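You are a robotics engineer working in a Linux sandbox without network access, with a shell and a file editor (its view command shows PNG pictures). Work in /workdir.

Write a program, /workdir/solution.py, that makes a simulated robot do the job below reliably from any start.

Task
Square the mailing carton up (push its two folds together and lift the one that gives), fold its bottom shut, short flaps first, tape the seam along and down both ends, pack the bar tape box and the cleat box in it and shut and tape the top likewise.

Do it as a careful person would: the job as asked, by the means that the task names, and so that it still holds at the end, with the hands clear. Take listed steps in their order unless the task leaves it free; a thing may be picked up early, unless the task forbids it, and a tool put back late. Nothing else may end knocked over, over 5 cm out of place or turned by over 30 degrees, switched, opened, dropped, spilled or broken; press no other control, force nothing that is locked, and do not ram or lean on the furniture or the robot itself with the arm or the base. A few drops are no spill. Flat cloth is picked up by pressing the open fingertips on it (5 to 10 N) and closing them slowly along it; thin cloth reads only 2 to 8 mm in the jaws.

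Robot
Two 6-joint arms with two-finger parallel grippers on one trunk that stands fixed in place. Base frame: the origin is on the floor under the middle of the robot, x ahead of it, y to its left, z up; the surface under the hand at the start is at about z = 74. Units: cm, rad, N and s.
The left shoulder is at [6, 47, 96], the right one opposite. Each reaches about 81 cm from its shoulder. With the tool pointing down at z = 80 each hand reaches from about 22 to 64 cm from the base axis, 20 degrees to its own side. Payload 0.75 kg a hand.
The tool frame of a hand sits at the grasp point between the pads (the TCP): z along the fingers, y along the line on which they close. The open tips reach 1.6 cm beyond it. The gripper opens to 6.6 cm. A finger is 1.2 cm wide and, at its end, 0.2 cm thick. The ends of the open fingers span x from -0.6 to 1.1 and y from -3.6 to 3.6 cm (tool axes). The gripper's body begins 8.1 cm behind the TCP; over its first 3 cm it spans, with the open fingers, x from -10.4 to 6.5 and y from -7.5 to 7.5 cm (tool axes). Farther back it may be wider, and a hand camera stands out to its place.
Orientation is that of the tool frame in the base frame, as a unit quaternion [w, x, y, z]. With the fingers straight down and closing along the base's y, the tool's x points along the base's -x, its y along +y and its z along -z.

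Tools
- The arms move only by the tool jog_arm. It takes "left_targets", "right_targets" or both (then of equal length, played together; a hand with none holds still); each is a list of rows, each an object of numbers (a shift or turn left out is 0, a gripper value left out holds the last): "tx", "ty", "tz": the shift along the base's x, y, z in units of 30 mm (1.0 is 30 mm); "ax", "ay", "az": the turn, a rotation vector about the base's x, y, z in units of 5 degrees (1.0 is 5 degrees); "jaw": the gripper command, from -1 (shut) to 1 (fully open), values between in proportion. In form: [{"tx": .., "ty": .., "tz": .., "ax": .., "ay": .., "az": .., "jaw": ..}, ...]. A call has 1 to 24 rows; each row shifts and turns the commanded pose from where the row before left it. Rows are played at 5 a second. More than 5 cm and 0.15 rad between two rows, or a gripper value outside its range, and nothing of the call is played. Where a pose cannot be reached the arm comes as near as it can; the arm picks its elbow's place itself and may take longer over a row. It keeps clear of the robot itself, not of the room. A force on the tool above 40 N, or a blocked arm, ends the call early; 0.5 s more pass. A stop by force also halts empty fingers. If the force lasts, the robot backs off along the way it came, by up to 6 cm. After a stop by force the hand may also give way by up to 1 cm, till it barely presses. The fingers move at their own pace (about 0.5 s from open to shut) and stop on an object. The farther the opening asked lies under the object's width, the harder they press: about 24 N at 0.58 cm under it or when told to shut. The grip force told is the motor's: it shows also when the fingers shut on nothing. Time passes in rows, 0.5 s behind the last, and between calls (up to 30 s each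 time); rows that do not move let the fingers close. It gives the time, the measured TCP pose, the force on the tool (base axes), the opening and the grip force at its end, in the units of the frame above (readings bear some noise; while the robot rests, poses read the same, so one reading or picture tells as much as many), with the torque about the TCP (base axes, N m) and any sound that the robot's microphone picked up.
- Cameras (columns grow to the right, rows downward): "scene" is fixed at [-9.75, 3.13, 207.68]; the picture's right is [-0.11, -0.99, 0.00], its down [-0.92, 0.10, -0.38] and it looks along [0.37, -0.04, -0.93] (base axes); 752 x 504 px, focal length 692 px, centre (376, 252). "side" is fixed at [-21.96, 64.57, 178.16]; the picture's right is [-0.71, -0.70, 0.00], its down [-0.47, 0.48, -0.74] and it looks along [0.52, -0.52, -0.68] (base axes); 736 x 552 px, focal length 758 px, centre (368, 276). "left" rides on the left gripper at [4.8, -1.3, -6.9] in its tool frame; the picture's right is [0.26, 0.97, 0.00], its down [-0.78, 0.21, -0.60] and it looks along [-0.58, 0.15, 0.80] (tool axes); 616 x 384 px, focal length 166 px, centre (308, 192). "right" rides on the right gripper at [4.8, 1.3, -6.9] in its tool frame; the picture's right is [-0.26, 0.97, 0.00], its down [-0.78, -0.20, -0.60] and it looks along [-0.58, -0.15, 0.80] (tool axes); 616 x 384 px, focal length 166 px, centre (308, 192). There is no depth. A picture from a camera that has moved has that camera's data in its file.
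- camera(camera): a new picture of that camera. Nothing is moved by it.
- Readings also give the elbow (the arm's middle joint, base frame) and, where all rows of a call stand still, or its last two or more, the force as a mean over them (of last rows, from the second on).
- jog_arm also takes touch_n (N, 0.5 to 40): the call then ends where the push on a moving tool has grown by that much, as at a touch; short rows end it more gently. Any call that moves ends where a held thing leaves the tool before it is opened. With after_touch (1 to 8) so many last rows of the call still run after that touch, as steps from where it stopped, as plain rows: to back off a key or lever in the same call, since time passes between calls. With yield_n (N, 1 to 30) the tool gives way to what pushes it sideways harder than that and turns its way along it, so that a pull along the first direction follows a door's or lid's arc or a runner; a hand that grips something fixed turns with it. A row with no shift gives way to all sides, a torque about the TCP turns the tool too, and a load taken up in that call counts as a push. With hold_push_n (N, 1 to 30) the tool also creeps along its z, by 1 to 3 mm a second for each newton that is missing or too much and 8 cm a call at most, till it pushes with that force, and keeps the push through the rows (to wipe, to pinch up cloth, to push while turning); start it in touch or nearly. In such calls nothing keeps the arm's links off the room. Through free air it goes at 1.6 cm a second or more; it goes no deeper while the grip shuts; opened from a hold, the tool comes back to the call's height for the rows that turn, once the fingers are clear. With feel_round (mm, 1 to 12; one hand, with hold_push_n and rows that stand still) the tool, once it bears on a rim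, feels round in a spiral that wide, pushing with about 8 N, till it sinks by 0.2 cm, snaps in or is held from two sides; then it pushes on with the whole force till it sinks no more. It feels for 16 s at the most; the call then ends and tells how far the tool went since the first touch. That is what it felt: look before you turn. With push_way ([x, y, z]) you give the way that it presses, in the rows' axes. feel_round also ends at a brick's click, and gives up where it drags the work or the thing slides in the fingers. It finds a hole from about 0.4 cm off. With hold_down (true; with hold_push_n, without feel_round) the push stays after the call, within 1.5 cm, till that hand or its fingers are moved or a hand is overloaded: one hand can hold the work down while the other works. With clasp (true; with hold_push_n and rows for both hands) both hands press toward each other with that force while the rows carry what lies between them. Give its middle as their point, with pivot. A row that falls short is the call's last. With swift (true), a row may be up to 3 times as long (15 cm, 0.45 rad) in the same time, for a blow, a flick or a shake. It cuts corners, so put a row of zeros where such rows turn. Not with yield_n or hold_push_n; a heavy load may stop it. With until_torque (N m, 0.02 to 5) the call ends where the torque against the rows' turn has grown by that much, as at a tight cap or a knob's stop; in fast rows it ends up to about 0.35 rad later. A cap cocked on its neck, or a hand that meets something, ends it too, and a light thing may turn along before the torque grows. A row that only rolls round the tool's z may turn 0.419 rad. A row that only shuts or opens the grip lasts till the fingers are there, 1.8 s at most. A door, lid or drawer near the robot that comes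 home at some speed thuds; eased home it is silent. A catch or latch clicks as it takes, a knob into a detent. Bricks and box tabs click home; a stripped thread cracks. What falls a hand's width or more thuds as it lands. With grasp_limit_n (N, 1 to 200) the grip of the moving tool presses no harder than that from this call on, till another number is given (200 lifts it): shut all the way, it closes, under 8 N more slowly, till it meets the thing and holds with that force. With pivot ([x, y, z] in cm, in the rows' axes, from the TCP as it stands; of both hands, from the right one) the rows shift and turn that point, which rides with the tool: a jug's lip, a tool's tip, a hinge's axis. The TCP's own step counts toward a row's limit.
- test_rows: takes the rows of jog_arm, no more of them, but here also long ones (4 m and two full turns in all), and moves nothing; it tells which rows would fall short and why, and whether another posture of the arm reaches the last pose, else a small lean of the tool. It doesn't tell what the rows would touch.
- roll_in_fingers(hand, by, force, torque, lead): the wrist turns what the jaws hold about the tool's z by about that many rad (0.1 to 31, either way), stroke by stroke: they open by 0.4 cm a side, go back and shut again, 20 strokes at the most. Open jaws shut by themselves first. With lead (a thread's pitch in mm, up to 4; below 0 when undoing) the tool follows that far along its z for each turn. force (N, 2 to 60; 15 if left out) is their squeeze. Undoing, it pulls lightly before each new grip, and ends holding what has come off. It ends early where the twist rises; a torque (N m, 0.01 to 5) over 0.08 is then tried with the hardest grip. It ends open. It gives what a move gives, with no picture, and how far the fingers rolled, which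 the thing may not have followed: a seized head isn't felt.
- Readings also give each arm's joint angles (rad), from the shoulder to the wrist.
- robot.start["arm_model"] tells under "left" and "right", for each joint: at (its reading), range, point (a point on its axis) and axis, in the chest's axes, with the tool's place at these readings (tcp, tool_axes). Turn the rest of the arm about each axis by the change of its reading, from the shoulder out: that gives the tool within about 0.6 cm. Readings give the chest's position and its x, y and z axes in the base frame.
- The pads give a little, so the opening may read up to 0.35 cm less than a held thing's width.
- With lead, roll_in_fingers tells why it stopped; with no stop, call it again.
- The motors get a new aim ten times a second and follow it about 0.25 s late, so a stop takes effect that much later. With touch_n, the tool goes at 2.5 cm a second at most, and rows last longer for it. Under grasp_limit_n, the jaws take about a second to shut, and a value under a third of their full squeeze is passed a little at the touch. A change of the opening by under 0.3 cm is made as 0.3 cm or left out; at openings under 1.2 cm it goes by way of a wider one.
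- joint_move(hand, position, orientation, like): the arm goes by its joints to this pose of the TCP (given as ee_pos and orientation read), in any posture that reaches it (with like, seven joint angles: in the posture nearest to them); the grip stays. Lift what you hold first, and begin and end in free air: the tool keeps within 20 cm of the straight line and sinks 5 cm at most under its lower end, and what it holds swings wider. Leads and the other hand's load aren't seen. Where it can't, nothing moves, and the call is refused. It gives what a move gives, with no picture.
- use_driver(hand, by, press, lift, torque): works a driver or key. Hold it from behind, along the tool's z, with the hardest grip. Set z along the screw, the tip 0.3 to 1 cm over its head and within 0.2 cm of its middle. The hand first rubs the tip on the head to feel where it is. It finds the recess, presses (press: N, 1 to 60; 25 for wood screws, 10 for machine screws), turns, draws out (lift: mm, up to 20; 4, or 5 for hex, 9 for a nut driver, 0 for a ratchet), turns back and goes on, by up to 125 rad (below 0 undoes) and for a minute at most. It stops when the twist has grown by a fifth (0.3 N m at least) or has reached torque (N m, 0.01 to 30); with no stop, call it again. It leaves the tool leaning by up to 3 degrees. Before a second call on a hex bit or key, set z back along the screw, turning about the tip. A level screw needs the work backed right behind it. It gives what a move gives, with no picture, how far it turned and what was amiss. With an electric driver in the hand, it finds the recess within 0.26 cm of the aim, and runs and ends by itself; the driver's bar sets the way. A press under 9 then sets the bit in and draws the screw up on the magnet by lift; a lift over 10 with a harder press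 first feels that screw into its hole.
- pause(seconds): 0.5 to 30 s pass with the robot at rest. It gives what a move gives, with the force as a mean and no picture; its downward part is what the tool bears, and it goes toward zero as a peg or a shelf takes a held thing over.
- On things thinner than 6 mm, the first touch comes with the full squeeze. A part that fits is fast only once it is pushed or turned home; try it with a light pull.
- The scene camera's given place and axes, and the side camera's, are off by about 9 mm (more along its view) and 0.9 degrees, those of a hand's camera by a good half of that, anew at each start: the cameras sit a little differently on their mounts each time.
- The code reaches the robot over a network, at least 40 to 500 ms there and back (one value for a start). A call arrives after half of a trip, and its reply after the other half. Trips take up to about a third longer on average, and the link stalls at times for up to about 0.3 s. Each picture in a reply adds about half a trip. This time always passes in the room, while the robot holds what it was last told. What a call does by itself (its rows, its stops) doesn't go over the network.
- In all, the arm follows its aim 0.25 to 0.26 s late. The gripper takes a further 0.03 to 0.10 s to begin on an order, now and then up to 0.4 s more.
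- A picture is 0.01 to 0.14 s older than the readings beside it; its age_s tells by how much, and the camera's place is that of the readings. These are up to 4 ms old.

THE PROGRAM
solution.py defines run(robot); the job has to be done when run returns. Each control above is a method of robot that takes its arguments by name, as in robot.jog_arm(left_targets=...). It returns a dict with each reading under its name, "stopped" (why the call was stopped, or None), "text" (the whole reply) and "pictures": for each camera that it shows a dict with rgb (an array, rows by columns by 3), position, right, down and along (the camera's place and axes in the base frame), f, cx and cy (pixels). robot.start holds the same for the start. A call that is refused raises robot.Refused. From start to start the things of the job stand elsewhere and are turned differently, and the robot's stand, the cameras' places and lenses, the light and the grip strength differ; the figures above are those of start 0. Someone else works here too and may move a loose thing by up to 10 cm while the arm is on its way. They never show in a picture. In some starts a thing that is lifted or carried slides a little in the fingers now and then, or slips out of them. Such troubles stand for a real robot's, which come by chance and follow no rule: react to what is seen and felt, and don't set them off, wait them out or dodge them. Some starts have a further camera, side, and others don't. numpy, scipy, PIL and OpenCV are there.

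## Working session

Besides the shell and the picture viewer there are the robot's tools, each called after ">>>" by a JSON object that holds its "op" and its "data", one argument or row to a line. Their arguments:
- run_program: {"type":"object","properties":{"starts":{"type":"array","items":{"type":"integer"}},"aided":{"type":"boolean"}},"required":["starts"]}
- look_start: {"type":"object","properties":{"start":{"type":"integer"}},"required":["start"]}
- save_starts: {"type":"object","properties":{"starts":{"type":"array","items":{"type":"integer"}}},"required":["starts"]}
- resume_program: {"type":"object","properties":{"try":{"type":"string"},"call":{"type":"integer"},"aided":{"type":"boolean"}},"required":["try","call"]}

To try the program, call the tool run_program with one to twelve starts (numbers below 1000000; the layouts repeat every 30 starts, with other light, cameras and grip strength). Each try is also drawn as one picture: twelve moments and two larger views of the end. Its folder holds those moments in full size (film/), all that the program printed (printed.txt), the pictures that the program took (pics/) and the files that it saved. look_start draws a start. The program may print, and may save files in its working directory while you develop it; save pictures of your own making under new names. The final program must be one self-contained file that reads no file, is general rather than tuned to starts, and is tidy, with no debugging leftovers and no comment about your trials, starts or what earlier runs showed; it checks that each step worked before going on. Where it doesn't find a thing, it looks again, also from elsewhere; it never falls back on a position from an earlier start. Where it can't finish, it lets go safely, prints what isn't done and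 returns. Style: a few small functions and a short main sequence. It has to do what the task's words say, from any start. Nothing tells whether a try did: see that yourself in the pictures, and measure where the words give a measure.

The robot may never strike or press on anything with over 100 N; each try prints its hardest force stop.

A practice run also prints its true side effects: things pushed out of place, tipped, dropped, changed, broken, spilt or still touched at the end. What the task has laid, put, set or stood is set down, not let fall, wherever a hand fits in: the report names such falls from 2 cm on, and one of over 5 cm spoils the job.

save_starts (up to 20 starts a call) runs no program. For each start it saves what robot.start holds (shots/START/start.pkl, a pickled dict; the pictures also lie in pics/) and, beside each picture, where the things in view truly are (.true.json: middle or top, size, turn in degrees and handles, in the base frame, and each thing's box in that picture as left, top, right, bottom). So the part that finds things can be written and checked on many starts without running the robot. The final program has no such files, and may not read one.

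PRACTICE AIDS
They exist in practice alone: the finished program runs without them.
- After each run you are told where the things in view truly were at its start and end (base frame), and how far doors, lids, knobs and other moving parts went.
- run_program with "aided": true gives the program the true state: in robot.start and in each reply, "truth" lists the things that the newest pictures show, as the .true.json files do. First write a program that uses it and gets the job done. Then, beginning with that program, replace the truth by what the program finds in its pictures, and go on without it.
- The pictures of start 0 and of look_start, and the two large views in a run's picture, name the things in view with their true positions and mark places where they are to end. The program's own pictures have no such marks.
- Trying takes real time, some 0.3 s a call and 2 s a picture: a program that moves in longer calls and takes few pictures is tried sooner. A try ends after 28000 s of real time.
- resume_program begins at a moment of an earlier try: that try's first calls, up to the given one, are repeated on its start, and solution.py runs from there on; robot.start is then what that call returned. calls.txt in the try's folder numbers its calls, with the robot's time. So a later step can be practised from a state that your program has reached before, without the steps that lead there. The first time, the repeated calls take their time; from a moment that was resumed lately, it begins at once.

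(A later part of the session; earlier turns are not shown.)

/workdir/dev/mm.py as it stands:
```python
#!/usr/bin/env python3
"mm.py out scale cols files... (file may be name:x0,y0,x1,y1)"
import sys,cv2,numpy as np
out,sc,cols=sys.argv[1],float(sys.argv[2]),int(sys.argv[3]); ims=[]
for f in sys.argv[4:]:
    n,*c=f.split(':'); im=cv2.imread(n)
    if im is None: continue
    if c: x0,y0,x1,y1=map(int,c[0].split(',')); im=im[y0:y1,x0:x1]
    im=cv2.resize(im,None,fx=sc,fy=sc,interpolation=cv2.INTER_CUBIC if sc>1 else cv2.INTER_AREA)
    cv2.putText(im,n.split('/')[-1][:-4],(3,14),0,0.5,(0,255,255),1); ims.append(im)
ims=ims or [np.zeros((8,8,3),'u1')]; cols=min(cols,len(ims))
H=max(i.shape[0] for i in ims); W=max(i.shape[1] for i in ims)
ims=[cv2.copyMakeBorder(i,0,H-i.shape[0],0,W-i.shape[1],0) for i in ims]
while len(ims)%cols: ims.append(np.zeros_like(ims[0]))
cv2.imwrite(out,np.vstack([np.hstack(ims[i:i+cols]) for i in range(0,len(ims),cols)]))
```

>>> {"op": "run_program", "data": {
  "starts": [1029,1030,1061,1092,1123,1154,1185,1216]
}}

```text
start 1029: the program ran to its end; ended at 1038 s after 423 calls; force stops 0; side effects: none; picture: runs/126_start1029/film.png
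truly, at the start (base frame, cm): mailing carton middle [43.7, -9.6, 74.2], turned -48.0 degrees; bar tape box middle [52.0, 12.0, 76.5], turned -90.0 degrees; mailing carton inside top [40.4, -12.6, 81.3], turned -48.0 degrees; cleat box middle [41.8, 11.4, 75.5], turned -82.0 degrees; mailing carton left bottom flap middle [35.6, -13.0, 74.8], turned to 0.0 degrees (shut 90.0, open 0.0); mailing carton front bottom flap middle [37.3, -15.5, 74.2], turned to 0.0 degrees (shut 90.0, open 0.0); mailing carton left wall middle [41.7, -7.4, 74.8], turned to 2.0 degrees (shut 90.0, open 0.0); mailing carton back bottom flap middle [46.7, -25.8, 75.1], turned to 0.0 degrees (shut 90.0, open 0.0); mailing carton back wall middle [53.1, -20.0, 75.1], turned to 178.0 degrees (shut 90.0, open 0.0); mailing carton left top flap middle [47.8, -1.9, 74.8], turned to 0.0 degrees (shut 90.0, open 0.0); mailing carton front top flap middle [50.1, -3.8, 74.2], turned to 0.0 degrees (shut 90.0, open 0.0); mailing carton back top flap middle [59.5, -14.2, 75.1], turned to 0.0 degrees (shut 90.0, open 0.0)
truly, at the end (base frame, cm): mailing carton middle [37.8, -25.5, 79.2], turned 175.0 degrees; bar tape box middle [37.4, -17.7, 77.0], turned 85.0 degrees; mailing carton inside top [38.5, -18.3, 74.8], turned 175.0 degrees; cleat box middle [42.9, -17.1, 76.2], turned 84.0 degrees; mailing carton front top flap middle [38.2, -21.9, 84.3], turned to 90.6 degrees (shut 90.0, open 0.0); mailing carton right top flap middle [31.7, -17.7, 83.5], turned to 96.6 degrees (shut 90.0, open 0.0); mailing carton left top flap middle [44.9, -18.9, 83.6], turned to 94.5 degrees (shut 90.0, open 0.0); mailing carton back top flap middle [38.5, -14.7, 84.3], turned to 90.7 degrees (shut 90.0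, open 0.0); mailing carton right wall middle [28.2, -17.4, 79.2], turned to 88.7 degrees (shut 90.0, open 0.0); red tape gun middle [46.4, -50.8, 76.9], turned 10.0 degrees; mailing carton front bottom flap middle [38.2, -21.9, 74.2], turned to 90.0 degrees (shut 90.0, open 0.0); mailing carton right bottom flap middle [31.7, -17.7, 74.5], turned to 89.7 degrees (shut 90.0, open 0.0); mailing carton left wall middle [48.5, -19.2, 79.2], turned to 88.7 degrees (shut 90.0, open 0.0); mailing carton left bottom flap middle [44.9, -18.9, 74.5], turned to 89.7 degrees (shut 90.0, open 0.0); mailing carton back wall middle [38.8, -11.1, 79.2], turned to 91.3 degrees (shut 90.0, open 0.0); mailing carton back bottom flap middle [38.5, -14.7, 74.2], turned to 90.0 degrees (shut 90.0, open 0.0)
truly, parts that move: mailing carton left bottom flap turns from 90 (shut) to 0 (open) degrees: 0 at the start, 0 to 152.7 on the way, 89.7 at the end; mailing carton front bottom flap turns from 90 (shut) to 0 (open) degrees: 0 at the start, -1.8 to 90.8 on the way, 90 at the end; mailing carton left wall turns from 90 (shut) to 0 (open) degrees: 2 at the start, 2 to 135 on the way, 88.7 at the end; mailing carton back bottom flap turns from 90 (shut) to 0 (open) degrees: 0 at the start, -1.5 to 90.6 on the way, 90 at the end; mailing carton back wall turns from 90 (shut) to 0 (open) degrees: 178 at the start, 45 to 178 on the way, 91.3 at the end; mailing carton left top flap turns from 90 (shut) to 0 (open) degrees: 0 at the start, 0 to 149.4 on the way, 94.5 at the end; mailing carton front top flap turns from 90 (shut) to 0 (open) degrees: 0 at the start, -6.8 to 90.9 on the way, 90.6 at the end; mailing carton back top flap turns from 90 (shut) to 0 (open) degrees: 0 at the start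, -1.7 to 90.7 on the way, 90.7 at the end
Done.

start 1030: the program ran to its end; ended at 1036 s after 422 calls; force stops 0; side effects: none; picture: runs/126_start1030/film.png
truly, at the start (base frame, cm): mailing carton middle [54.4, -19.2, 74.2], turned -118.0 degrees; bar tape box middle [57.0, 7.0, 76.5], turned -90.0 degrees; mailing carton inside top [50.5, -17.1, 81.3], turned -118.0 degrees; cleat box middle [46.6, 3.9, 75.5], turned 27.0 degrees; mailing carton back bottom flap middle [40.3, -27.5, 75.1], turned to 0.0 degrees (shut 90.0, open 0.0); mailing carton right bottom flap middle [39.2, -30.4, 74.4], turned to -0.0 degrees (shut 90.0, open 0.0); mailing carton back wall middle [47.9, -31.6, 75.1], turned to 178.0 degrees (shut 90.0, open 0.0); mailing carton front bottom flap middle [46.8, -15.2, 74.2], turned to 0.0 degrees (shut 90.0, open 0.0); mailing carton back top flap middle [55.6, -35.6, 75.1], turned to 0.0 degrees (shut 90.0, open 0.0); mailing carton left bottom flap middle [48.5, -12.7, 74.8], turned to 0.0 degrees (shut 90.0, open 0.0); mailing carton left wall middle [55.8, -16.5, 74.8], turned to 2.0 degrees (shut 90.0, open 0.0); mailing carton front top flap middle [62.1, -23.2, 74.2], turned to 0.0 degrees (shut 90.0, open 0.0); mailing carton left top flap middle [63.1, -20.4, 74.8], turned to 0.0 degrees (shut 90.0, open 0.0); red tape gun middle [49.9, -53.5, 76.9], turned 12.0 degrees
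truly, at the end (base frame, cm): mailing carton middle [38.4, -25.0, 79.2], turned 175.0 degrees; bar tape box middle [37.8, -16.9, 77.1], turned 85.0 degrees; mailing carton inside top [39.0, -17.9, 74.8], turned 175.0 degrees; cleat box middle [43.3, -16.4, 76.2], turned 84.0 degrees; mailing carton front top flap middle [38.7, -21.5, 84.3], turned to 90.4 degrees (shut 90.0, open 0.0); mailing carton right top flap middle [32.2, -17.2, 83.8], turned to 92.1 degrees (shut 90.0, open 0.0); mailing carton left top flap middle [45.4, -18.5, 83.8], turned to 91.1 degrees (shut 90.0, open 0.0); mailing carton back top flap middle [38.9, -14.2, 84.3], turned to 90.4 degrees (shut 90.0, open 0.0); mailing carton right wall middle [28.7, -17.0, 79.2], turned to 88.4 degrees (shut 90.0, open 0.0); mailing carton front bottom flap middle [38.7, -21.5, 74.2], turned to 90.0 degrees (shut 90.0, open 0.0); mailing carton right bottom flap middle [32.2, -17.2, 74.5], turned to 89.7 degrees (shut 90.0, open 0.0); red tape gun middle [50.8, -53.4, 76.9], turned 11.0 degrees; mailing carton left wall middle [49.0, -18.7, 79.2], turned to 88.4 degrees (shut 90.0, open 0.0); mailing carton left bottom flap middle [45.4, -18.5, 74.5], turned to 89.7 degrees (shut 90.0, open 0.0); mailing carton back wall middle [39.2, -10.7, 79.2], turned to 91.6 degrees (shut 90.0, open 0.0); mailing carton back bottom flap middle [38.9, -14.2, 74.2], turned to 90.0 degrees (shut 90.0, open 0.0)
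truly, parts that move: mailing carton back bottom flap turns from 90 (shut) to 0 (open) degrees: 0 at the start, -1.7 to 90.4 on the way, 90 at the end; mailing carton right bottom flap turns from 90 (shut) to 0 (open) degrees: -0 at the start, -0 to 153.4 on the way, 89.7 at the end; mailing carton back wall turns from 90 (shut) to 0 (open) degrees: 178 at the start, 45 to 178 on the way, 91.6 at the end; mailing carton front bottom flap turns from 90 (shut) to 0 (open) degrees: 0 at the start, -1.9 to 90.4 on the way, 90 at the end; mailing carton back top flap turns from 90 (shut) to 0 (open) degrees: 0 at the start, -1 to 90.5 on the way, 90.4 at the end; mailing carton left bottom flap turns from 90 (shut) to 0 (open) degrees: 0 at the start, 0 to 150.9 on the way, 89.7 at the end; mailing carton left wall turns from 90 (shut) to 0 (open) degrees: 2 at the start, 2 to 135 on the way, 88.4 at the end; mailing carton front top flap turns from 90 (shut) to 0 (open) degrees: 0 at the start, -5.5 to 90.6 on the way, 90.4 at the end
Done.

start 1061: the program ran to its end; ended at 1030 s after 428 calls; force stops 0; side effects: none; picture: runs/126_start1061/film.png
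truly, at the start (base frame, cm): mailing carton middle [55.3, -20.6, 74.2], turned -108.0 degrees; bar tape box middle [57.0, 7.0, 76.5], turned -90.0 degrees; mailing carton inside top [51.0, -19.3, 81.3], turned -108.0 degrees; cleat box middle [45.2, 4.6, 75.5], turned -107.0 degrees; mailing carton back bottom flap middle [42.7, -31.3, 75.1], turned to 0.0 degrees (shut 90.0, open 0.0); mailing carton back wall middle [51.0, -33.9, 75.1], turned to 178.0 degrees (shut 90.0, open 0.0); mailing carton front bottom flap middle [47.0, -18.0, 74.2], turned to 0.0 degrees (shut 90.0, open 0.0); mailing carton left bottom flap middle [48.3, -15.2, 74.8], turned to 0.0 degrees (shut 90.0, open 0.0); mailing carton left wall middle [56.2, -17.8, 74.8], turned to 2.0 degrees (shut 90.0, open 0.0); mailing carton back top flap middle [59.2, -36.6, 75.1], turned to 0.0 degrees (shut 90.0, open 0.0); mailing carton front top flap middle [63.5, -23.3, 74.2], turned to 0.0 degrees (shut 90.0, open 0.0); mailing carton left top flap middle [64.0, -20.3, 74.8], turned to 0.0 degrees (shut 90.0, open 0.0); red tape gun middle [49.0, -57.9, 76.9], turned 10.0 degrees
truly, at the end (base frame, cm): mailing carton middle [38.4, -25.0, 79.2], turned 175.0 degrees; bar tape box middle [38.2, -17.4, 77.0], turned 85.0 degrees; mailing carton inside top [39.0, -17.8, 74.8], turned 175.0 degrees; cleat box middle [43.7, -16.4, 76.2], turned 88.0 degrees; mailing carton front top flap middle [38.7, -21.4, 84.3], turned to 90.3 degrees (shut 90.0, open 0.0); mailing carton right top flap middle [32.2, -17.2, 83.8], turned to 92.1 degrees (shut 90.0, open 0.0); mailing carton left top flap middle [45.3, -18.5, 83.9], turned to 90.9 degrees (shut 90.0, open 0.0); mailing carton back top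 flap middle [38.8, -14.2, 84.3], turned to 90.4 degrees (shut 90.0, open 0.0); mailing carton right wall middle [28.6, -17.0, 79.2], turned to 87.9 degrees (shut 90.0, open 0.0); mailing carton front bottom flap middle [38.7, -21.4, 74.2], turned to 90.0 degrees (shut 90.0, open 0.0); mailing carton right bottom flap middle [32.2, -17.2, 74.5], turned to 89.7 degrees (shut 90.0, open 0.0); mailing carton left wall middle [48.9, -18.6, 79.2], turned to 87.9 degrees (shut 90.0, open 0.0); red tape gun middle [49.2, -57.9, 76.9], turned 11.0 degrees; mailing carton left bottom flap middle [45.3, -18.5, 74.5], turned to 89.7 degrees (shut 90.0, open 0.0); mailing carton back wall middle [39.1, -10.6, 79.2], turned to 92.1 degrees (shut 90.0, open 0.0); mailing carton back bottom flap middle [38.8, -14.2, 74.2], turned to 90.0 degrees (shut 90.0, open 0.0)
truly, parts that move: mailing carton back bottom flap turns from 90 (shut) to 0 (open) degrees: 0 at the start, -2.1 to 90.5 on the way, 90 at the end; mailing carton back wall turns from 90 (shut) to 0 (open) degrees: 178 at the start, 45 to 178 on the way, 92.1 at the end; mailing carton front bottom flap turns from 90 (shut) to 0 (open) degrees: 0 at the start, -2.1 to 90.6 on the way, 90 at the end; mailing carton left bottom flap turns from 90 (shut) to 0 (open) degrees: 0 at the start, 0 to 154.3 on the way, 89.7 at the end; mailing carton left wall turns from 90 (shut) to 0 (open) degrees: 2 at the start, 2 to 135 on the way, 87.9 at the end; mailing carton back top flap turns from 90 (shut) to 0 (open) degrees: 0 at the start, -2.2 to 90.4 on the way, 90.4 at the end; mailing carton front top flap turns from 90 (shut) to 0 (open) degrees: 0 at the start, -6.8 to 90.6 on the way, 90.3 at the end; mailing carton left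 top flap turns from 90 (shut) to 0 (open) degrees: 0 at the start, 0 to 149.7 on the way, 90.9 at the end
Done.

start 1092: the program ran to its end; ended at 1338 s after 511 calls; force stops 0; side effects: none; picture: runs/126_start1092/film.png
truly, at the start (base frame, cm): mailing carton middle [44.6, -13.0, 74.2], turned -119.0 degrees; bar tape box middle [52.0, 12.0, 76.5], turned -90.0 degrees; mailing carton inside top [40.7, -10.8, 81.3], turned -119.0 degrees; cleat box middle [36.0, 13.0, 75.5], turned -4.0 degrees; mailing carton back bottom flap middle [30.3, -21.0, 75.1], turned to 0.0 degrees (shut 90.0, open 0.0); mailing carton left bottom flap middle [38.9, -6.3, 74.8], turned to 0.0 degrees (shut 90.0, open 0.0); mailing carton front bottom flap middle [37.1, -8.8, 74.2], turned to 0.0 degrees (shut 90.0, open 0.0); mailing carton back wall middle [37.8, -25.2, 75.1], turned to 178.0 degrees (shut 90.0, open 0.0); mailing carton left wall middle [46.1, -10.4, 74.8], turned to 2.0 degrees (shut 90.0, open 0.0); mailing carton back top flap middle [45.3, -29.4, 75.1], turned to 0.0 degrees (shut 90.0, open 0.0); mailing carton left top flap middle [53.3, -14.4, 74.8], turned to 0.0 degrees (shut 90.0, open 0.0); mailing carton front top flap middle [52.2, -17.2, 74.2], turned to 0.0 degrees (shut 90.0, open 0.0); carton leaflet middle [73.9, 9.7, 87.3], turned -93.0 degrees
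truly, at the end (base frame, cm): mailing carton middle [38.3, -25.0, 79.2], turned 173.0 degrees; bar tape box middle [37.9, -17.2, 77.1], turned 82.0 degrees; mailing carton inside top [39.2, -17.9, 74.8], turned 173.0 degrees; cleat box middle [43.4, -16.2, 76.2], turned 82.0 degrees; mailing carton front top flap middle [38.8, -21.4, 84.3], turned to 90.3 degrees (shut 90.0, open 0.0); mailing carton right top flap middle [32.5, -16.9, 83.8], turned to 92.6 degrees (shut 90.0, open 0.0); mailing carton left top flap middle [45.6, -18.8, 83.8], turned to 91.1 degrees (shut 90.0, open 0.0); mailing carton back top flap middle [39.2, -14.2, 84.3], turned to 90.4 degrees (shut 90.0, open 0.0); mailing carton right wall middle [28.9, -16.5, 79.2], turned to 87.9 degrees (shut 90.0, open 0.0); red tape gun middle [47.6, -53.3, 76.9], turned 13.0 degrees; mailing carton front bottom flap middle [38.8, -21.4, 74.2], turned to 90.0 degrees (shut 90.0, open 0.0); mailing carton right bottom flap middle [32.5, -16.9, 74.5], turned to 89.7 degrees (shut 90.0, open 0.0); mailing carton left wall middle [49.1, -19.1, 79.2], turned to 87.9 degrees (shut 90.0, open 0.0); mailing carton left bottom flap middle [45.6, -18.8, 74.5], turned to 89.7 degrees (shut 90.0, open 0.0); mailing carton back wall middle [39.7, -10.7, 79.2], turned to 92.1 degrees (shut 90.0, open 0.0); mailing carton back bottom flap middle [39.2, -14.2, 74.2], turned to 90.0 degrees (shut 90.0, open 0.0)
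truly, parts that move: mailing carton back bottom flap turns from 90 (shut) to 0 (open) degrees: 0 at the start, -1.8 to 90.4 on the way, 90 at the end; mailing carton left bottom flap turns from 90 (shut) to 0 (open) degrees: 0 at the start, 0 to 157.8 on the way, 89.7 at the end; mailing carton front bottom flap turns from 90 (shut) to 0 (open) degrees: 0 at the start, -1.8 to 90.6 on the way, 90 at the end; mailing carton back wall turns from 90 (shut) to 0 (open) degrees: 178 at the start, 45 to 178 on the way, 92.1 at the end; mailing carton left wall turns from 90 (shut) to 0 (open) degrees: 2 at the start, 2 to 135 on the way, 87.9 at the end; mailing carton back top flap turns from 90 (shut) to 0 (open) degrees: 0 at the start, -1.9 to 90.4 on the way, 90.4 at the end; mailing carton left top flap turns from 90 (shut) to 0 (open) degrees: 0 at the start, 0 to 149.5 on the way, 91.1 at the end; mailing carton front top flap turns from 90 (shut) to 0 (open) degrees: 0 at the start, -6.5 to 90.6 on the way, 90.3 at the end
shut and tape the bottom: the tape does not go down an end
Done.

start 1123: the program ran to its end; ended at 1174 s after 472 calls; force stops 0; side effects: none; picture: runs/126_start1123/film.png
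truly, at the start (base frame, cm): mailing carton middle [51.6, -18.6, 74.2], turned -109.0 degrees; bar tape box middle [57.0, 7.0, 76.5], turned -90.0 degrees; mailing carton inside top [47.3, -17.2, 81.3], turned -109.0 degrees; cleat box middle [42.8, 5.5, 75.5], turned 169.0 degrees; mailing carton back bottom flap middle [38.9, -29.1, 75.1], turned to 0.0 degrees (shut 90.0, open 0.0); mailing carton back wall middle [47.1, -31.9, 75.1], turned to 178.0 degrees (shut 90.0, open 0.0); mailing carton back top flap middle [55.3, -34.7, 75.1], turned to 0.0 degrees (shut 90.0, open 0.0); mailing carton front bottom flap middle [43.4, -15.9, 74.2], turned to 0.0 degrees (shut 90.0, open 0.0); mailing carton left bottom flap middle [44.7, -13.2, 74.8], turned to 0.0 degrees (shut 90.0, open 0.0); mailing carton left wall middle [52.5, -15.8, 74.8], turned to 2.0 degrees (shut 90.0, open 0.0); mailing carton front top flap middle [59.7, -21.4, 74.2], turned to 0.0 degrees (shut 90.0, open 0.0); mailing carton left top flap middle [60.3, -18.4, 74.8], turned to 0.0 degrees (shut 90.0, open 0.0); red tape gun middle [52.4, -57.2, 76.9], turned 11.0 degrees
truly, at the end (base frame, cm): mailing carton middle [38.2, -25.5, 79.2], turned 174.0 degrees; bar tape box middle [38.0, -17.3, 77.0], turned 83.0 degrees; mailing carton inside top [39.0, -18.4, 74.8], turned 174.0 degrees; cleat box middle [43.1, -16.9, 76.2], turned -97.0 degrees; mailing carton front top flap middle [38.6, -22.0, 84.3], turned to 90.3 degrees (shut 90.0, open 0.0); mailing carton right top flap middle [32.2, -17.5, 83.8], turned to 91.8 degrees (shut 90.0, open 0.0); mailing carton left top flap middle [45.3, -19.3, 83.9], turned to 90.7 degrees (shut 90.0, open 0.0); mailing carton right wall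 middle [28.6, -17.2, 79.2], turned to 87.7 degrees (shut 90.0, open 0.0); mailing carton back top flap middle [38.9, -14.8, 84.3], turned to 90.4 degrees (shut 90.0, open 0.0); mailing carton front bottom flap middle [38.6, -22.0, 74.2], turned to 90.0 degrees (shut 90.0, open 0.0); mailing carton right bottom flap middle [32.2, -17.5, 74.5], turned to 89.7 degrees (shut 90.0, open 0.0); mailing carton left wall middle [48.9, -19.5, 79.2], turned to 87.7 degrees (shut 90.0, open 0.0); mailing carton left bottom flap middle [45.3, -19.3, 74.5], turned to 89.7 degrees (shut 90.0, open 0.0); mailing carton back wall middle [39.3, -11.2, 79.2], turned to 92.3 degrees (shut 90.0, open 0.0); mailing carton back bottom flap middle [38.9, -14.8, 74.2], turned to 90.0 degrees (shut 90.0, open 0.0); red tape gun middle [52.5, -57.3, 76.9], turned 10.0 degrees
truly, parts that move: mailing carton back bottom flap turns from 90 (shut) to 0 (open) degrees: 0 at the start, -1.8 to 90.4 on the way, 90 at the end; mailing carton back wall turns from 90 (shut) to 0 (open) degrees: 178 at the start, 45 to 178 on the way, 92.3 at the end; mailing carton back top flap turns from 90 (shut) to 0 (open) degrees: 0 at the start, -2 to 90.4 on the way, 90.4 at the end; mailing carton front bottom flap turns from 90 (shut) to 0 (open) degrees: 0 at the start, -1.9 to 90.6 on the way, 90 at the end; mailing carton left bottom flap turns from 90 (shut) to 0 (open) degrees: 0 at the start, 0 to 157 on the way, 89.7 at the end; mailing carton left wall turns from 90 (shut) to 0 (open) degrees: 2 at the start, 2 to 135 on the way, 87.7 at the end; mailing carton front top flap turns from 90 (shut) to 0 (open) degrees: 0 at the start, -6.6 to 90.5 on the way, 90.3 at the end; mailing carton left top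 flap turns from 90 (shut) to 0 (open) degrees: 0 at the start, 0 to 149.7 on the way, 90.7 at the end
move the boxes aside: stopped in row 4 (left hand): the held thing left the tool; the commanded pose is now the measured one
move the boxes aside: stopped in row 4 (left hand): the held thing left the tool; the commanded pose is now the measured one
move the boxes aside: the cleat box is not in the hand
Done.

start 1154: the program ran to its end; ended at 1193 s after 450 calls; force stops 0; side effects: none; picture: runs/126_start1154/film.png
truly, at the start (base frame, cm): mailing carton middle [45.9, -15.8, 74.2], turned -69.0 degrees; bar tape box middle [57.0, 7.0, 76.5], turned -90.0 degrees; mailing carton inside top [41.8, -17.4, 81.3], turned -69.0 degrees; cleat box middle [46.1, 3.1, 75.5], turned 75.0 degrees; mailing carton left bottom flap middle [37.2, -16.0, 74.8], turned to 0.0 degrees (shut 90.0, open 0.0); mailing carton front bottom flap middle [37.9, -18.9, 74.2], turned to 0.0 degrees (shut 90.0, open 0.0); mailing carton back bottom flap middle [42.9, -32.0, 75.1], turned to 0.0 degrees (shut 90.0, open 0.0); mailing carton left wall middle [44.8, -13.0, 74.8], turned to 2.0 degrees (shut 90.0, open 0.0); mailing carton right bottom flap middle [44.4, -34.6, 74.4], turned to -0.0 degrees (shut 90.0, open 0.0); mailing carton back wall middle [51.0, -28.9, 75.1], turned to 178.0 degrees (shut 90.0, open 0.0); mailing carton right wall middle [52.1, -31.7, 74.4], turned to 2.0 degrees (shut 90.0, open 0.0); mailing carton left top flap middle [52.5, -10.0, 74.8], turned to 0.0 degrees (shut 90.0, open 0.0); mailing carton front top flap middle [54.0, -12.7, 74.2], turned to 0.0 degrees (shut 90.0, open 0.0); mailing carton back top flap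 middle [59.0, -25.7, 75.1], turned to 0.0 degrees (shut 90.0, open 0.0); mailing carton right top flap middle [59.8, -28.7, 74.4], turned to -0.0 degrees (shut 90.0, open 0.0)
truly, at the end (base frame, cm): mailing carton middle [38.5, -25.0, 79.2], turned 177.0 degrees; bar tape box middle [37.6, -17.6, 77.0], turned 89.0 degrees; mailing carton inside top [38.9, -17.9, 74.8], turned 177.0 degrees; cleat box middle [42.9, -16.4, 76.2], turned -92.0 degrees; mailing carton front top flap middle [38.7, -21.5, 84.3], turned to 90.3 degrees (shut 90.0, open 0.0); mailing carton right top flap middle [32.0, -17.3, 83.8], turned to 91.1 degrees (shut 90.0, open 0.0); mailing carton left top flap middle [45.2, -18.3, 83.9], turned to 90.4 degrees (shut 90.0, open 0.0); mailing carton right wall middle [28.5, -17.3, 79.2], turned to 87.5 degrees (shut 90.0, open 0.0); mailing carton back top flap middle [38.5, -14.2, 84.3], turned to 90.4 degrees (shut 90.0, open 0.0); mailing carton front bottom flap middle [38.7, -21.5, 74.2], turned to 90.0 degrees (shut 90.0, open 0.0); mailing carton right bottom flap middle [32.0, -17.3, 74.5], turned to 89.7 degrees (shut 90.0, open 0.0); mailing carton left wall middle [48.8, -18.4, 79.2], turned to 87.5 degrees (shut 90.0, open 0.0); mailing carton left bottom flap middle [45.2, -18.3, 74.5], turned to 89.7 degrees (shut 90.0, open 0.0); mailing carton back wall middle [38.7, -10.7, 79.2], turned to 92.5 degrees (shut 90.0, open 0.0); red tape gun middle [53.4, -56.3, 76.9], turned 18.0 degrees; mailing carton back bottom flap middle [38.5, -14.2, 74.2], turned to 90.0 degrees (shut 90.0, open 0.0)
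truly, parts that move: mailing carton left bottom flap turns from 90 (shut) to 0 (open) degrees: 0 at the start, 0 to 155.7 on the way, 89.7 at the end; mailing carton front bottom flap turns from 90 (shut) to 0 (open) degrees: 0 at the start, -1.9 to 90.5 on the way, 90 at the end; mailing carton back bottom flap turns from 90 (shut) to 0 (open) degrees: 0 at the start, -1.4 to 90.4 on the way, 90 at the end; mailing carton left wall turns from 90 (shut) to 0 (open) degrees: 2 at the start, 2 to 135 on the way, 87.5 at the end; mailing carton right bottom flap turns from 90 (shut) to 0 (open) degrees: -0 at the start, -0 to 153.1 on the way, 89.7 at the end; mailing carton back wall turns from 90 (shut) to 0 (open) degrees: 178 at the start, 45 to 178 on the way, 92.5 at the end; mailing carton right wall turns from 90 (shut) to 0 (open) degrees: 2 at the start, 2 to 135 on the way, 87.5 at the end; mailing carton left top flap turns from 90 (shut) to 0 (open) degrees: 0 at the start, 0 to 149.5 on the way, 90.4 at the end
move the boxes aside: stopped in row 5 (left hand): the held thing left the tool; the commanded pose is now the measured one
Done.

start 1185: the program ran to its end; ended at 1660 s after 689 calls; force stops 0; side effects: none; picture: runs/126_start1185/film.png
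truly, at the start (base frame, cm): mailing carton middle [46.4, -4.3, 74.2], turned -102.0 degrees; bar tape box middle [57.0, 17.0, 76.5], turned -90.0 degrees; mailing carton inside top [42.1, -3.4, 81.3], turned -102.0 degrees; cleat box middle [42.9, 14.3, 75.5], turned -179.0 degrees; mailing carton back bottom flap middle [35.1, -16.2, 75.1], turned to 0.0 degrees (shut 90.0, open 0.0); mailing carton back wall middle [43.6, -18.0, 75.1], turned to 178.0 degrees (shut 90.0, open 0.0); mailing carton back top flap middle [52.0, -19.8, 75.1], turned to 0.0 degrees (shut 90.0, open 0.0); mailing carton front bottom flap middle [38.0, -2.6, 74.2], turned to 0.0 degrees (shut 90.0, open 0.0); mailing carton left bottom flap middle [39.0, 0.3, 74.8], turned to 0.0 degrees (shut 90.0, open 0.0); mailing carton left wall middle [47.1, -1.4, 74.8], turned to 2.0 degrees (shut 90.0, open 0.0); mailing carton front top flap middle [54.9, -6.1, 74.2], turned to 0.0 degrees (shut 90.0, open 0.0); mailing carton left top flap middle [55.1, -3.1, 74.8], turned to 0.0 degrees (shut 90.0, open 0.0); red tape gun middle [49.9, -49.1, 76.9], turned 15.0 degrees
truly, at the end (base frame, cm): mailing carton middle [38.1, -25.4, 79.2], turned 175.0 degrees; bar tape box middle [37.9, -17.5, 77.0], turned 86.0 degrees; mailing carton inside top [38.8, -18.2, 74.8], turned 175.0 degrees; cleat box middle [43.1, -16.8, 76.2], turned -94.0 degrees; mailing carton front top flap middle [38.5, -21.8, 84.3], turned to 90.3 degrees (shut 90.0, open 0.0); mailing carton right top flap middle [32.0, -17.5, 83.7], turned to 92.8 degrees (shut 90.0, open 0.0); mailing carton left top flap middle [45.1, -18.9, 83.8], turned to 91.1 degrees (shut 90.0, open 0.0); mailing carton right wall middle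 [28.4, -17.3, 79.2], turned to 88.1 degrees (shut 90.0, open 0.0); mailing carton back top flap middle [38.7, -14.6, 84.3], turned to 90.4 degrees (shut 90.0, open 0.0); mailing carton front bottom flap middle [38.5, -21.8, 74.2], turned to 90.0 degrees (shut 90.0, open 0.0); red tape gun middle [50.3, -49.2, 76.9], turned 15.0 degrees; mailing carton right bottom flap middle [32.0, -17.5, 74.5], turned to 89.7 degrees (shut 90.0, open 0.0); mailing carton left wall middle [48.7, -19.1, 79.2], turned to 88.1 degrees (shut 90.0, open 0.0); mailing carton left bottom flap middle [45.1, -18.9, 74.5], turned to 89.7 degrees (shut 90.0, open 0.0); mailing carton back wall middle [39.0, -11.0, 79.2], turned to 91.9 degrees (shut 90.0, open 0.0); mailing carton back bottom flap middle [38.7, -14.6, 74.2], turned to 90.0 degrees (shut 90.0, open 0.0)
truly, parts that move: mailing carton back bottom flap turns from 90 (shut) to 0 (open) degrees: 0 at the start, -1.4 to 90.5 on the way, 90 at the end; mailing carton back wall turns from 90 (shut) to 0 (open) degrees: 178 at the start, 45 to 178 on the way, 91.9 at the end; mailing carton back top flap turns from 90 (shut) to 0 (open) degrees: 0 at the start, -1.7 to 90.5 on the way, 90.4 at the end; mailing carton front bottom flap turns from 90 (shut) to 0 (open) degrees: 0 at the start, -2.3 to 90.7 on the way, 90 at the end; mailing carton left bottom flap turns from 90 (shut) to 0 (open) degrees: 0 at the start, 0 to 154.5 on the way, 89.7 at the end; mailing carton left wall turns from 90 (shut) to 0 (open) degrees: 2 at the start, 2 to 135 on the way, 88.1 at the end; mailing carton front top flap turns from 90 (shut) to 0 (open) degrees: 0 at the start, -6.9 to 90.6 on the way, 90.3 at the end; mailing carton left top flap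 turns from 90 (shut) to 0 (open) degrees: 0 at the start, 0 to 149.6 on the way, 91.1 at the end
shut and tape the bottom: the tape does not go down an end
shut and tape the top: the tape does not go down an end
shut and tape the top: the tape does not go down an end
Done.

start 1216: the program ran to its end; ended at 1285 s after 505 calls; force stops 0; side effects: none; picture: runs/126_start1216/film.png
truly, at the start (base frame, cm): mailing carton middle [47.3, -24.6, 74.2], turned -95.0 degrees; bar tape box middle [57.0, 2.0, 76.5], turned -90.0 degrees; mailing carton inside top [42.8, -24.2, 81.3], turned -95.0 degrees; cleat box middle [46.7, 7.7, 75.5], turned 110.0 degrees; mailing carton left bottom flap middle [39.3, -20.9, 74.8], turned to 0.0 degrees (shut 90.0, open 0.0); mailing carton front bottom flap middle [38.7, -23.9, 74.2], turned to 0.0 degrees (shut 90.0, open 0.0); mailing carton back bottom flap middle [37.5, -37.8, 75.1], turned to 0.0 degrees (shut 90.0, open 0.0); mailing carton left wall middle [47.5, -21.6, 74.8], turned to 2.0 degrees (shut 90.0, open 0.0); mailing carton back wall middle [46.1, -38.5, 75.1], turned to 178.0 degrees (shut 90.0, open 0.0); mailing carton left top flap middle [55.7, -22.3, 74.8], turned to 0.0 degrees (shut 90.0, open 0.0); mailing carton front top flap middle [55.9, -25.3, 74.2], turned to 0.0 degrees (shut 90.0, open 0.0); mailing carton back top flap middle [54.7, -39.2, 75.1], turned to 0.0 degrees (shut 90.0, open 0.0)
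truly, at the end (base frame, cm): mailing carton middle [38.7, -25.0, 79.2], turned 174.0 degrees; bar tape box middle [38.3, -17.3, 77.0], turned 84.0 degrees; mailing carton inside top [39.4, -17.8, 74.8], turned 174.0 degrees; cleat box middle [43.8, -16.4, 76.2], turned -94.0 degrees; mailing carton front top flap middle [39.1, -21.4, 84.3], turned to 90.3 degrees (shut 90.0, open 0.0); mailing carton right top flap middle [32.6, -17.0, 83.8], turned to 92.2 degrees (shut 90.0, open 0.0); mailing carton left top flap middle [45.8, -18.6, 83.9], turned to 90.9 degrees (shut 90.0, open 0.0); mailing carton back top flap middle [39.3, -14.2, 84.3], turned to 90.4 degrees (shut 90.0, open 0.0); mailing carton right wall middle [29.0, -16.8, 79.2], turned to 87.8 degrees (shut 90.0, open 0.0); mailing carton front bottom flap middle [39.1, -21.4, 74.2], turned to 90.0 degrees (shut 90.0, open 0.0); mailing carton right bottom flap middle [32.6, -17.0, 74.5], turned to 89.7 degrees (shut 90.0, open 0.0); mailing carton left wall middle [49.3, -18.8, 79.2], turned to 87.8 degrees (shut 90.0, open 0.0); mailing carton left bottom flap middle [45.7, -18.6, 74.5], turned to 89.7 degrees (shut 90.0, open 0.0); mailing carton back wall middle [39.6, -10.6, 79.2], turned to 92.2 degrees (shut 90.0, open 0.0); red tape gun middle [50.3, -60.2, 76.9], turned 11.0 degrees; mailing carton back bottom flap middle [39.3, -14.2, 74.2], turned to 90.0 degrees (shut 90.0, open 0.0)
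truly, parts that move: mailing carton left bottom flap turns from 90 (shut) to 0 (open) degrees: 0 at the start, 0 to 156.6 on the way, 89.7 at the end; mailing carton front bottom flap turns from 90 (shut) to 0 (open) degrees: 0 at the start, -2.9 to 90.7 on the way, 90 at the end; mailing carton back bottom flap turns from 90 (shut) to 0 (open) degrees: 0 at the start, -1.7 to 90.5 on the way, 90 at the end; mailing carton left wall turns from 90 (shut) to 0 (open) degrees: 2 at the start, 2 to 135 on the way, 87.8 at the end; mailing carton back wall turns from 90 (shut) to 0 (open) degrees: 178 at the start, 45 to 178 on the way, 92.2 at the end; mailing carton left top flap turns from 90 (shut) to 0 (open) degrees: 0 at the start, 0 to 149.5 on the way, 90.9 at the end; mailing carton front top flap turns from 90 (shut) to 0 (open) degrees: 0 at the start, -6.8 to 90.6 on the way, 90.3 at the end; mailing carton back top flap turns from 90 (shut) to 0 (open) degrees: 0 at the start, -1.9 to 90.4 on the way, 90.4 at the end
shut and tape the bottom: stopped in row 4 (right hand): the held thing left the tool; the commanded pose is now the measured one
shut and tape the top: stopped in row 10 (right hand): the held thing left the tool; the commanded pose is now the measured one
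Done.
```

```bash
cd /workdir && for d in runs/126*; do echo "## $d"; cat $d/printed.txt; done; dev/tp 126
```

```text
## runs/126_start1029
Done.
## runs/126_start1030
Done.
## runs/126_start1061
Done.
## runs/126_start1092
shut and tape the bottom: the tape does not go down an end
Done.
## runs/126_start1123
move the boxes aside: stopped in row 4 (left hand): the held thing left the tool; the commanded pose is now the measured one
move the boxes aside: stopped in row 4 (left hand): the held thing left the tool; the commanded pose is now the measured one
move the boxes aside: the cleat box is not in the hand
Done.
## runs/126_start1154
move the boxes aside: stopped in row 5 (left hand): the held thing left the tool; the commanded pose is now the measured one
Done.
## runs/126_start1185
shut and tape the bottom: the tape does not go down an end
shut and tape the top: the tape does not go down an end
shut and tape the top: the tape does not go down an end
Done.
## runs/126_start1216
shut and tape the bottom: stopped in row 4 (right hand): the held thing left the tool; the commanded pose is now the measured one
shut and tape the top: stopped in row 10 (right hand): the held thing left the tool; the commanded pose is now the measured one
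Done.
/workdir/runs/126_start1029 111
/workdir/runs/126_start1030 111
/workdir/runs/126_start1061 114
/workdir/runs/126_start1092 129
/workdir/runs/126_start1123 122
/workdir/runs/126_start1154 118
/workdir/runs/126_start1185 168
/workdir/runs/126_start1216 128
```

View /workdir/m.png

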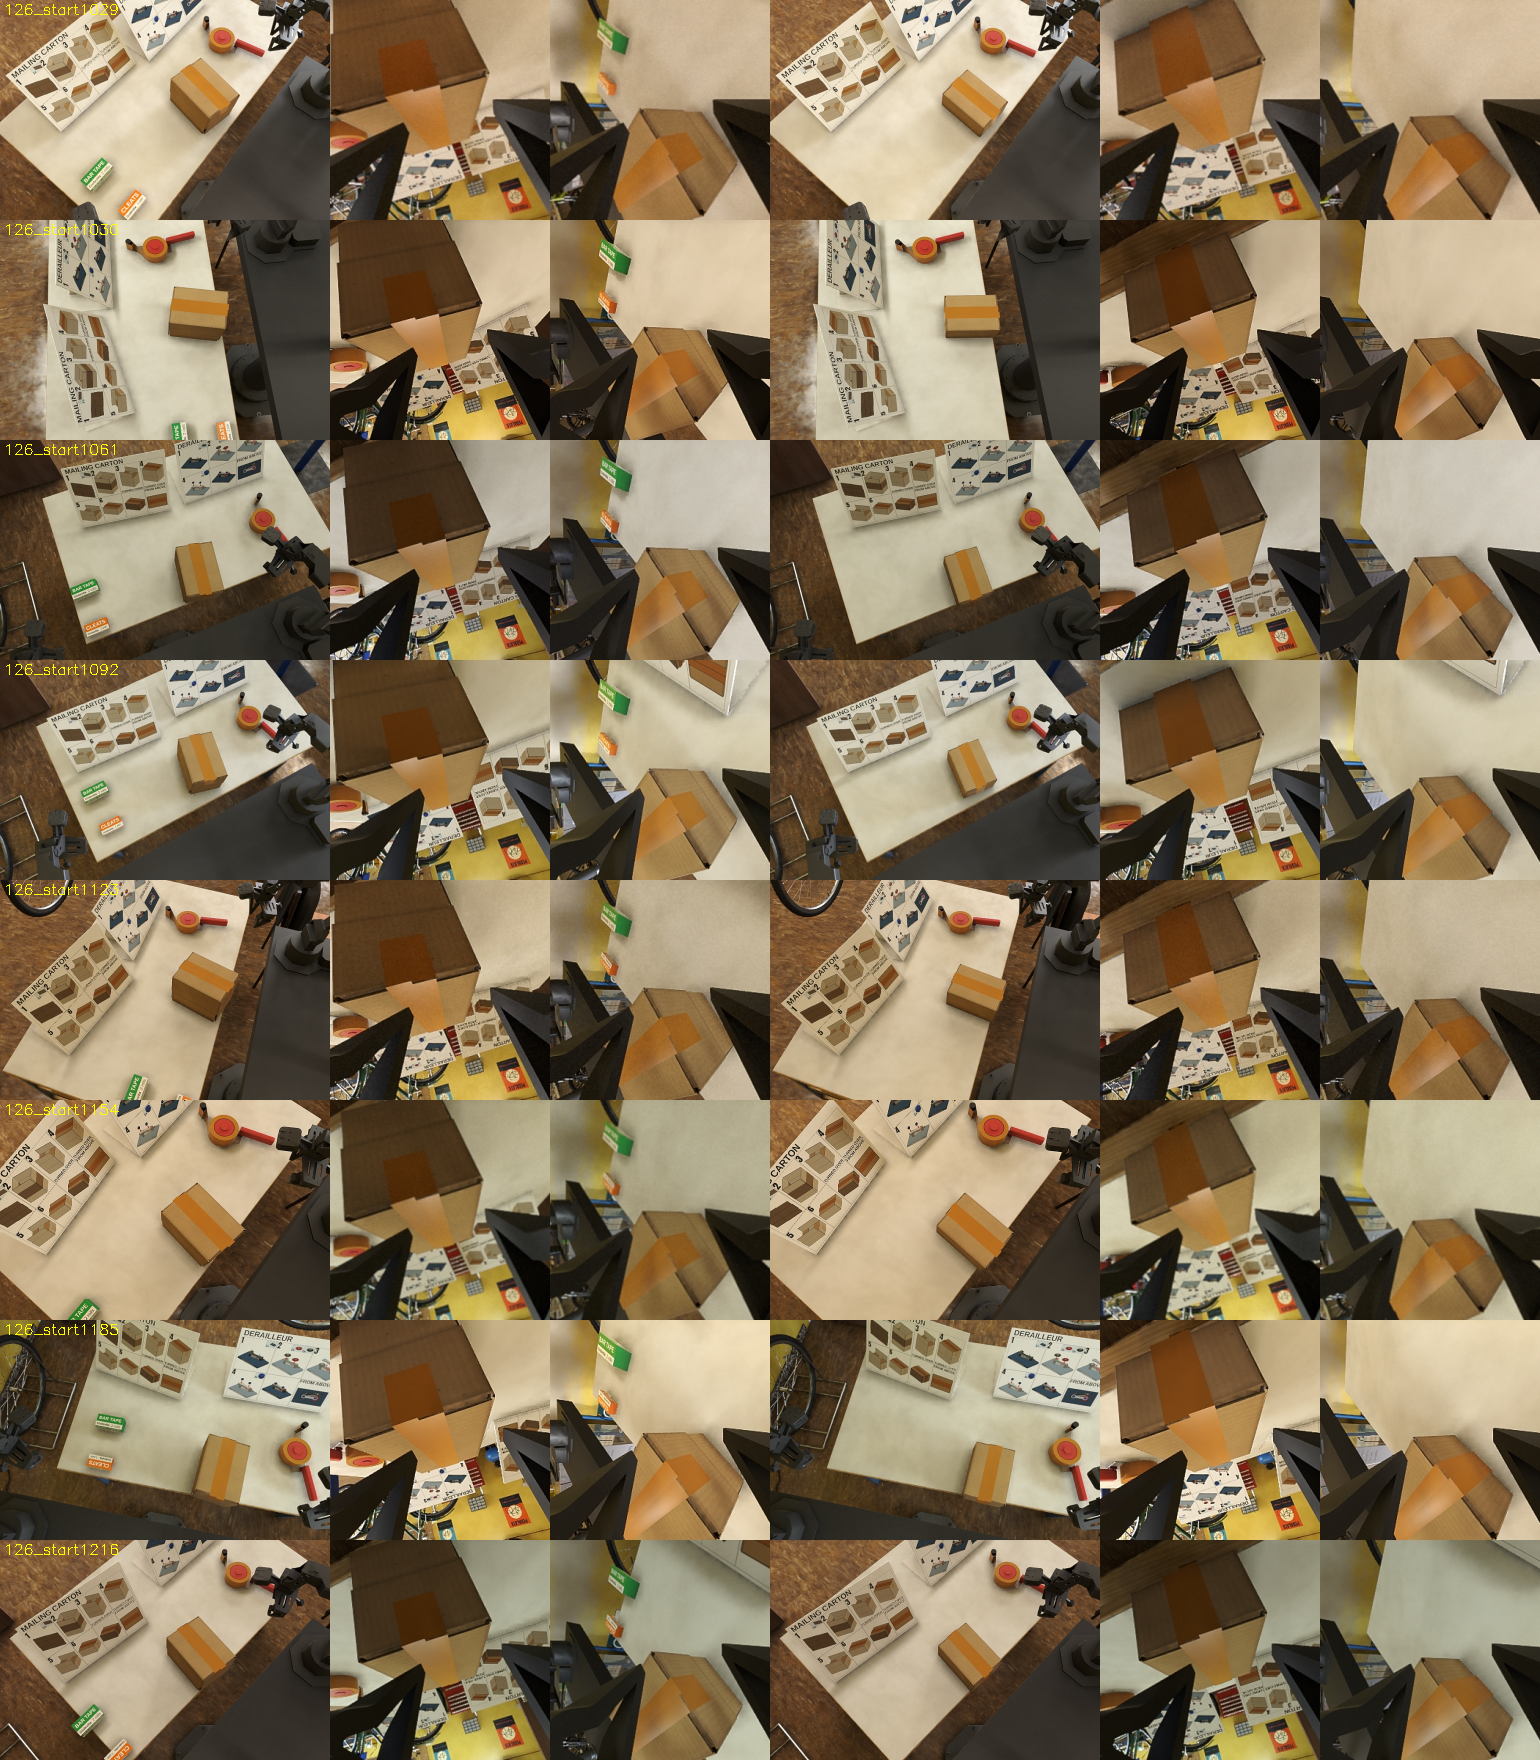

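```bash
cd /workdir; cp solution.py hist/final_126.py; ls runs | tail -9
```

```text
125_start8
126_start1029
126_start1030
126_start1061
126_start1092
126_start1123
126_start1154
126_start1185
126_start1216
```

```bash
cd /workdir && for s in 1092 1185; do ls runs/126_start$s/pics/*.png | xargs -n1 basename | sed 's/.png//' | awk -F_ '{printf "%s%s ",$1,substr($2,1,1)}'; echo; done
```

```text
000l 000r 000s 000s 002s 003s 006l 008l 011l 014l 016l 021r 023r 026r 028r 033r 036s 037s 038s 039s 042r 043s 044s 048l 051l 062l 065l 067l 078l 081s 082s 084s 089s 091s 095s 097s 100s 102s 139s 141s 159s 160s 163s 171s 172s 174s 181s 182s 184s 186s 194s 196s 202s 205r 207r 217r 218s 219r 238r 239s 240r 247r 248s 249r 270r 273s 274s 276r 286s 288s 294s 297r 299r 309r 310s 311r 329r 330s 331r 338r 339s 340r 360r 363s 364s 366r 370r 375s 376s 379s 386s 387s 388s 390s 398s 400l 402l 407s 414l 416s 418l 420l 425s 432l 434s 436s 443s 444s 446s 448s 456s 458s 464s 467r 469r 478r 479s 480r 497r 498s 499r 506r 507s 508r 527r 530s 531s 533r 537r 
000l 000r 000s 000s 002s 003s 006l 008l 010l 013l 015l 019r 022r 024r 027r 031r 034s 035s 036s 037s 040r 041s 042s 046l 049l 060l 063l 065l 069l 073l 075l 086l 088s 089s 091s 095s 097s 100s 102s 105s 107s 143s 145s 163s 164s 167s 175s 176s 178s 185s 186s 188s 190s 198s 200s 206s 209r 211r 221r 222s 223r 242r 243s 244r 251r 252s 253r 272r 275s 276s 278r 288s 290s 296s 299r 301r 311r 312s 313r 331r 332s 333r 340r 341s 342r 362r 365s 366s 368r 372r 377s 378s 381s 388s 389s 390s 392s 400s 402l 404l 409s 416l 418s 420l 422l 427s 434l 436s 438s 445s 446s 448s 450s 458s 460s 466s 469r 471r 480r 481s 482r 500r 501s 502r 509r 510s 511r 529r 532s 533s 535r 545s 547s 553s 556r 558r 567r 568s 569r 587r 588s 589r 596r 597s 598r 616r 619s 620s 622r 632s 634s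 640s 643r 645r 654r 655s 656r 673r 674s 675r 682r 683s 684r 702r 705s 706s 708r 712r 
```

```bash
cd /workdir && a=runs/126_start1092/pics; b=runs/126_start1185/pics; python3 dev/mm.py m.png 0.6 4 $a/247_right.png $a/276_right.png $a/338_right.png $a/366_right.png $b/251_right.png $b/278_right.png $b/340_right.png $b/368_right.png $b/509_right.png $b/535_right.png $b/622_right.png $b/708_right.png
```

```text
(no output)
```

View /workdir/m.png

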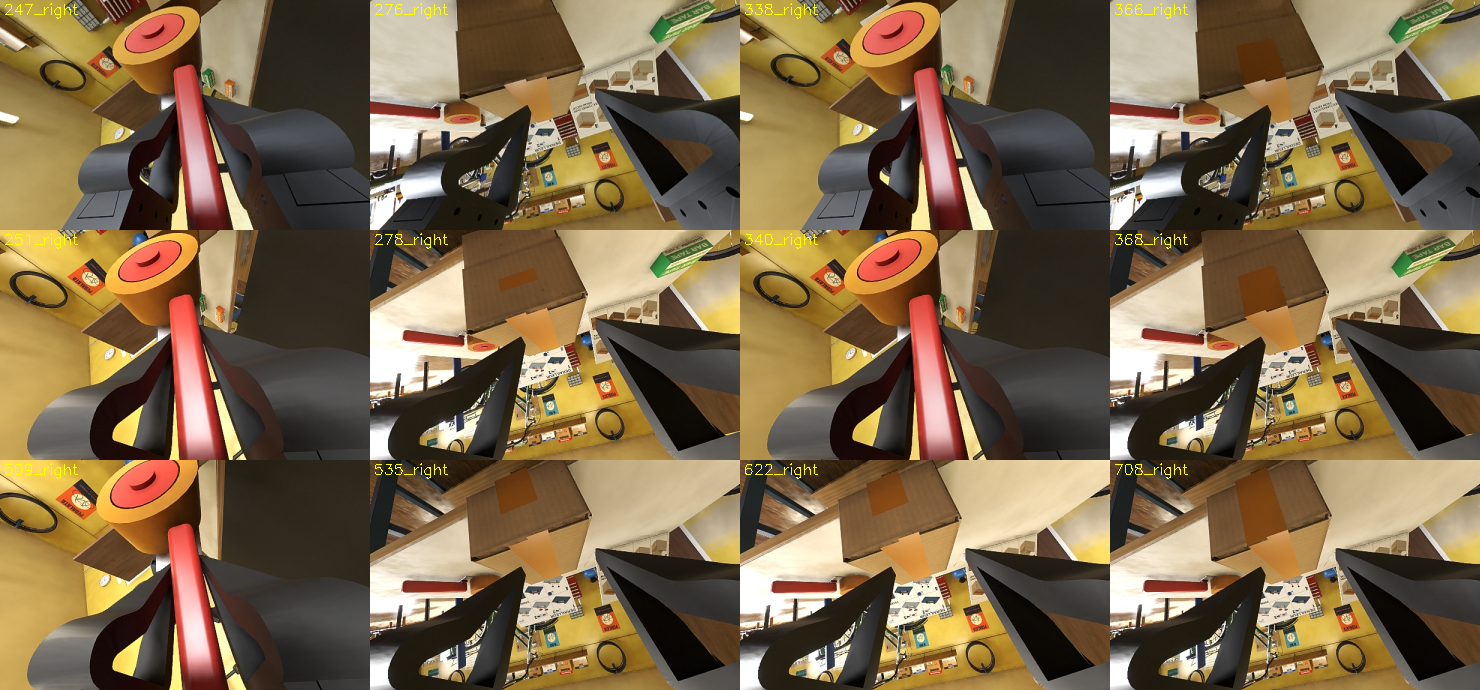

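```bash
cd /workdir && dev/prep tries=1 to=gun1 watch=lay_strip
```

```text
(no output)
```

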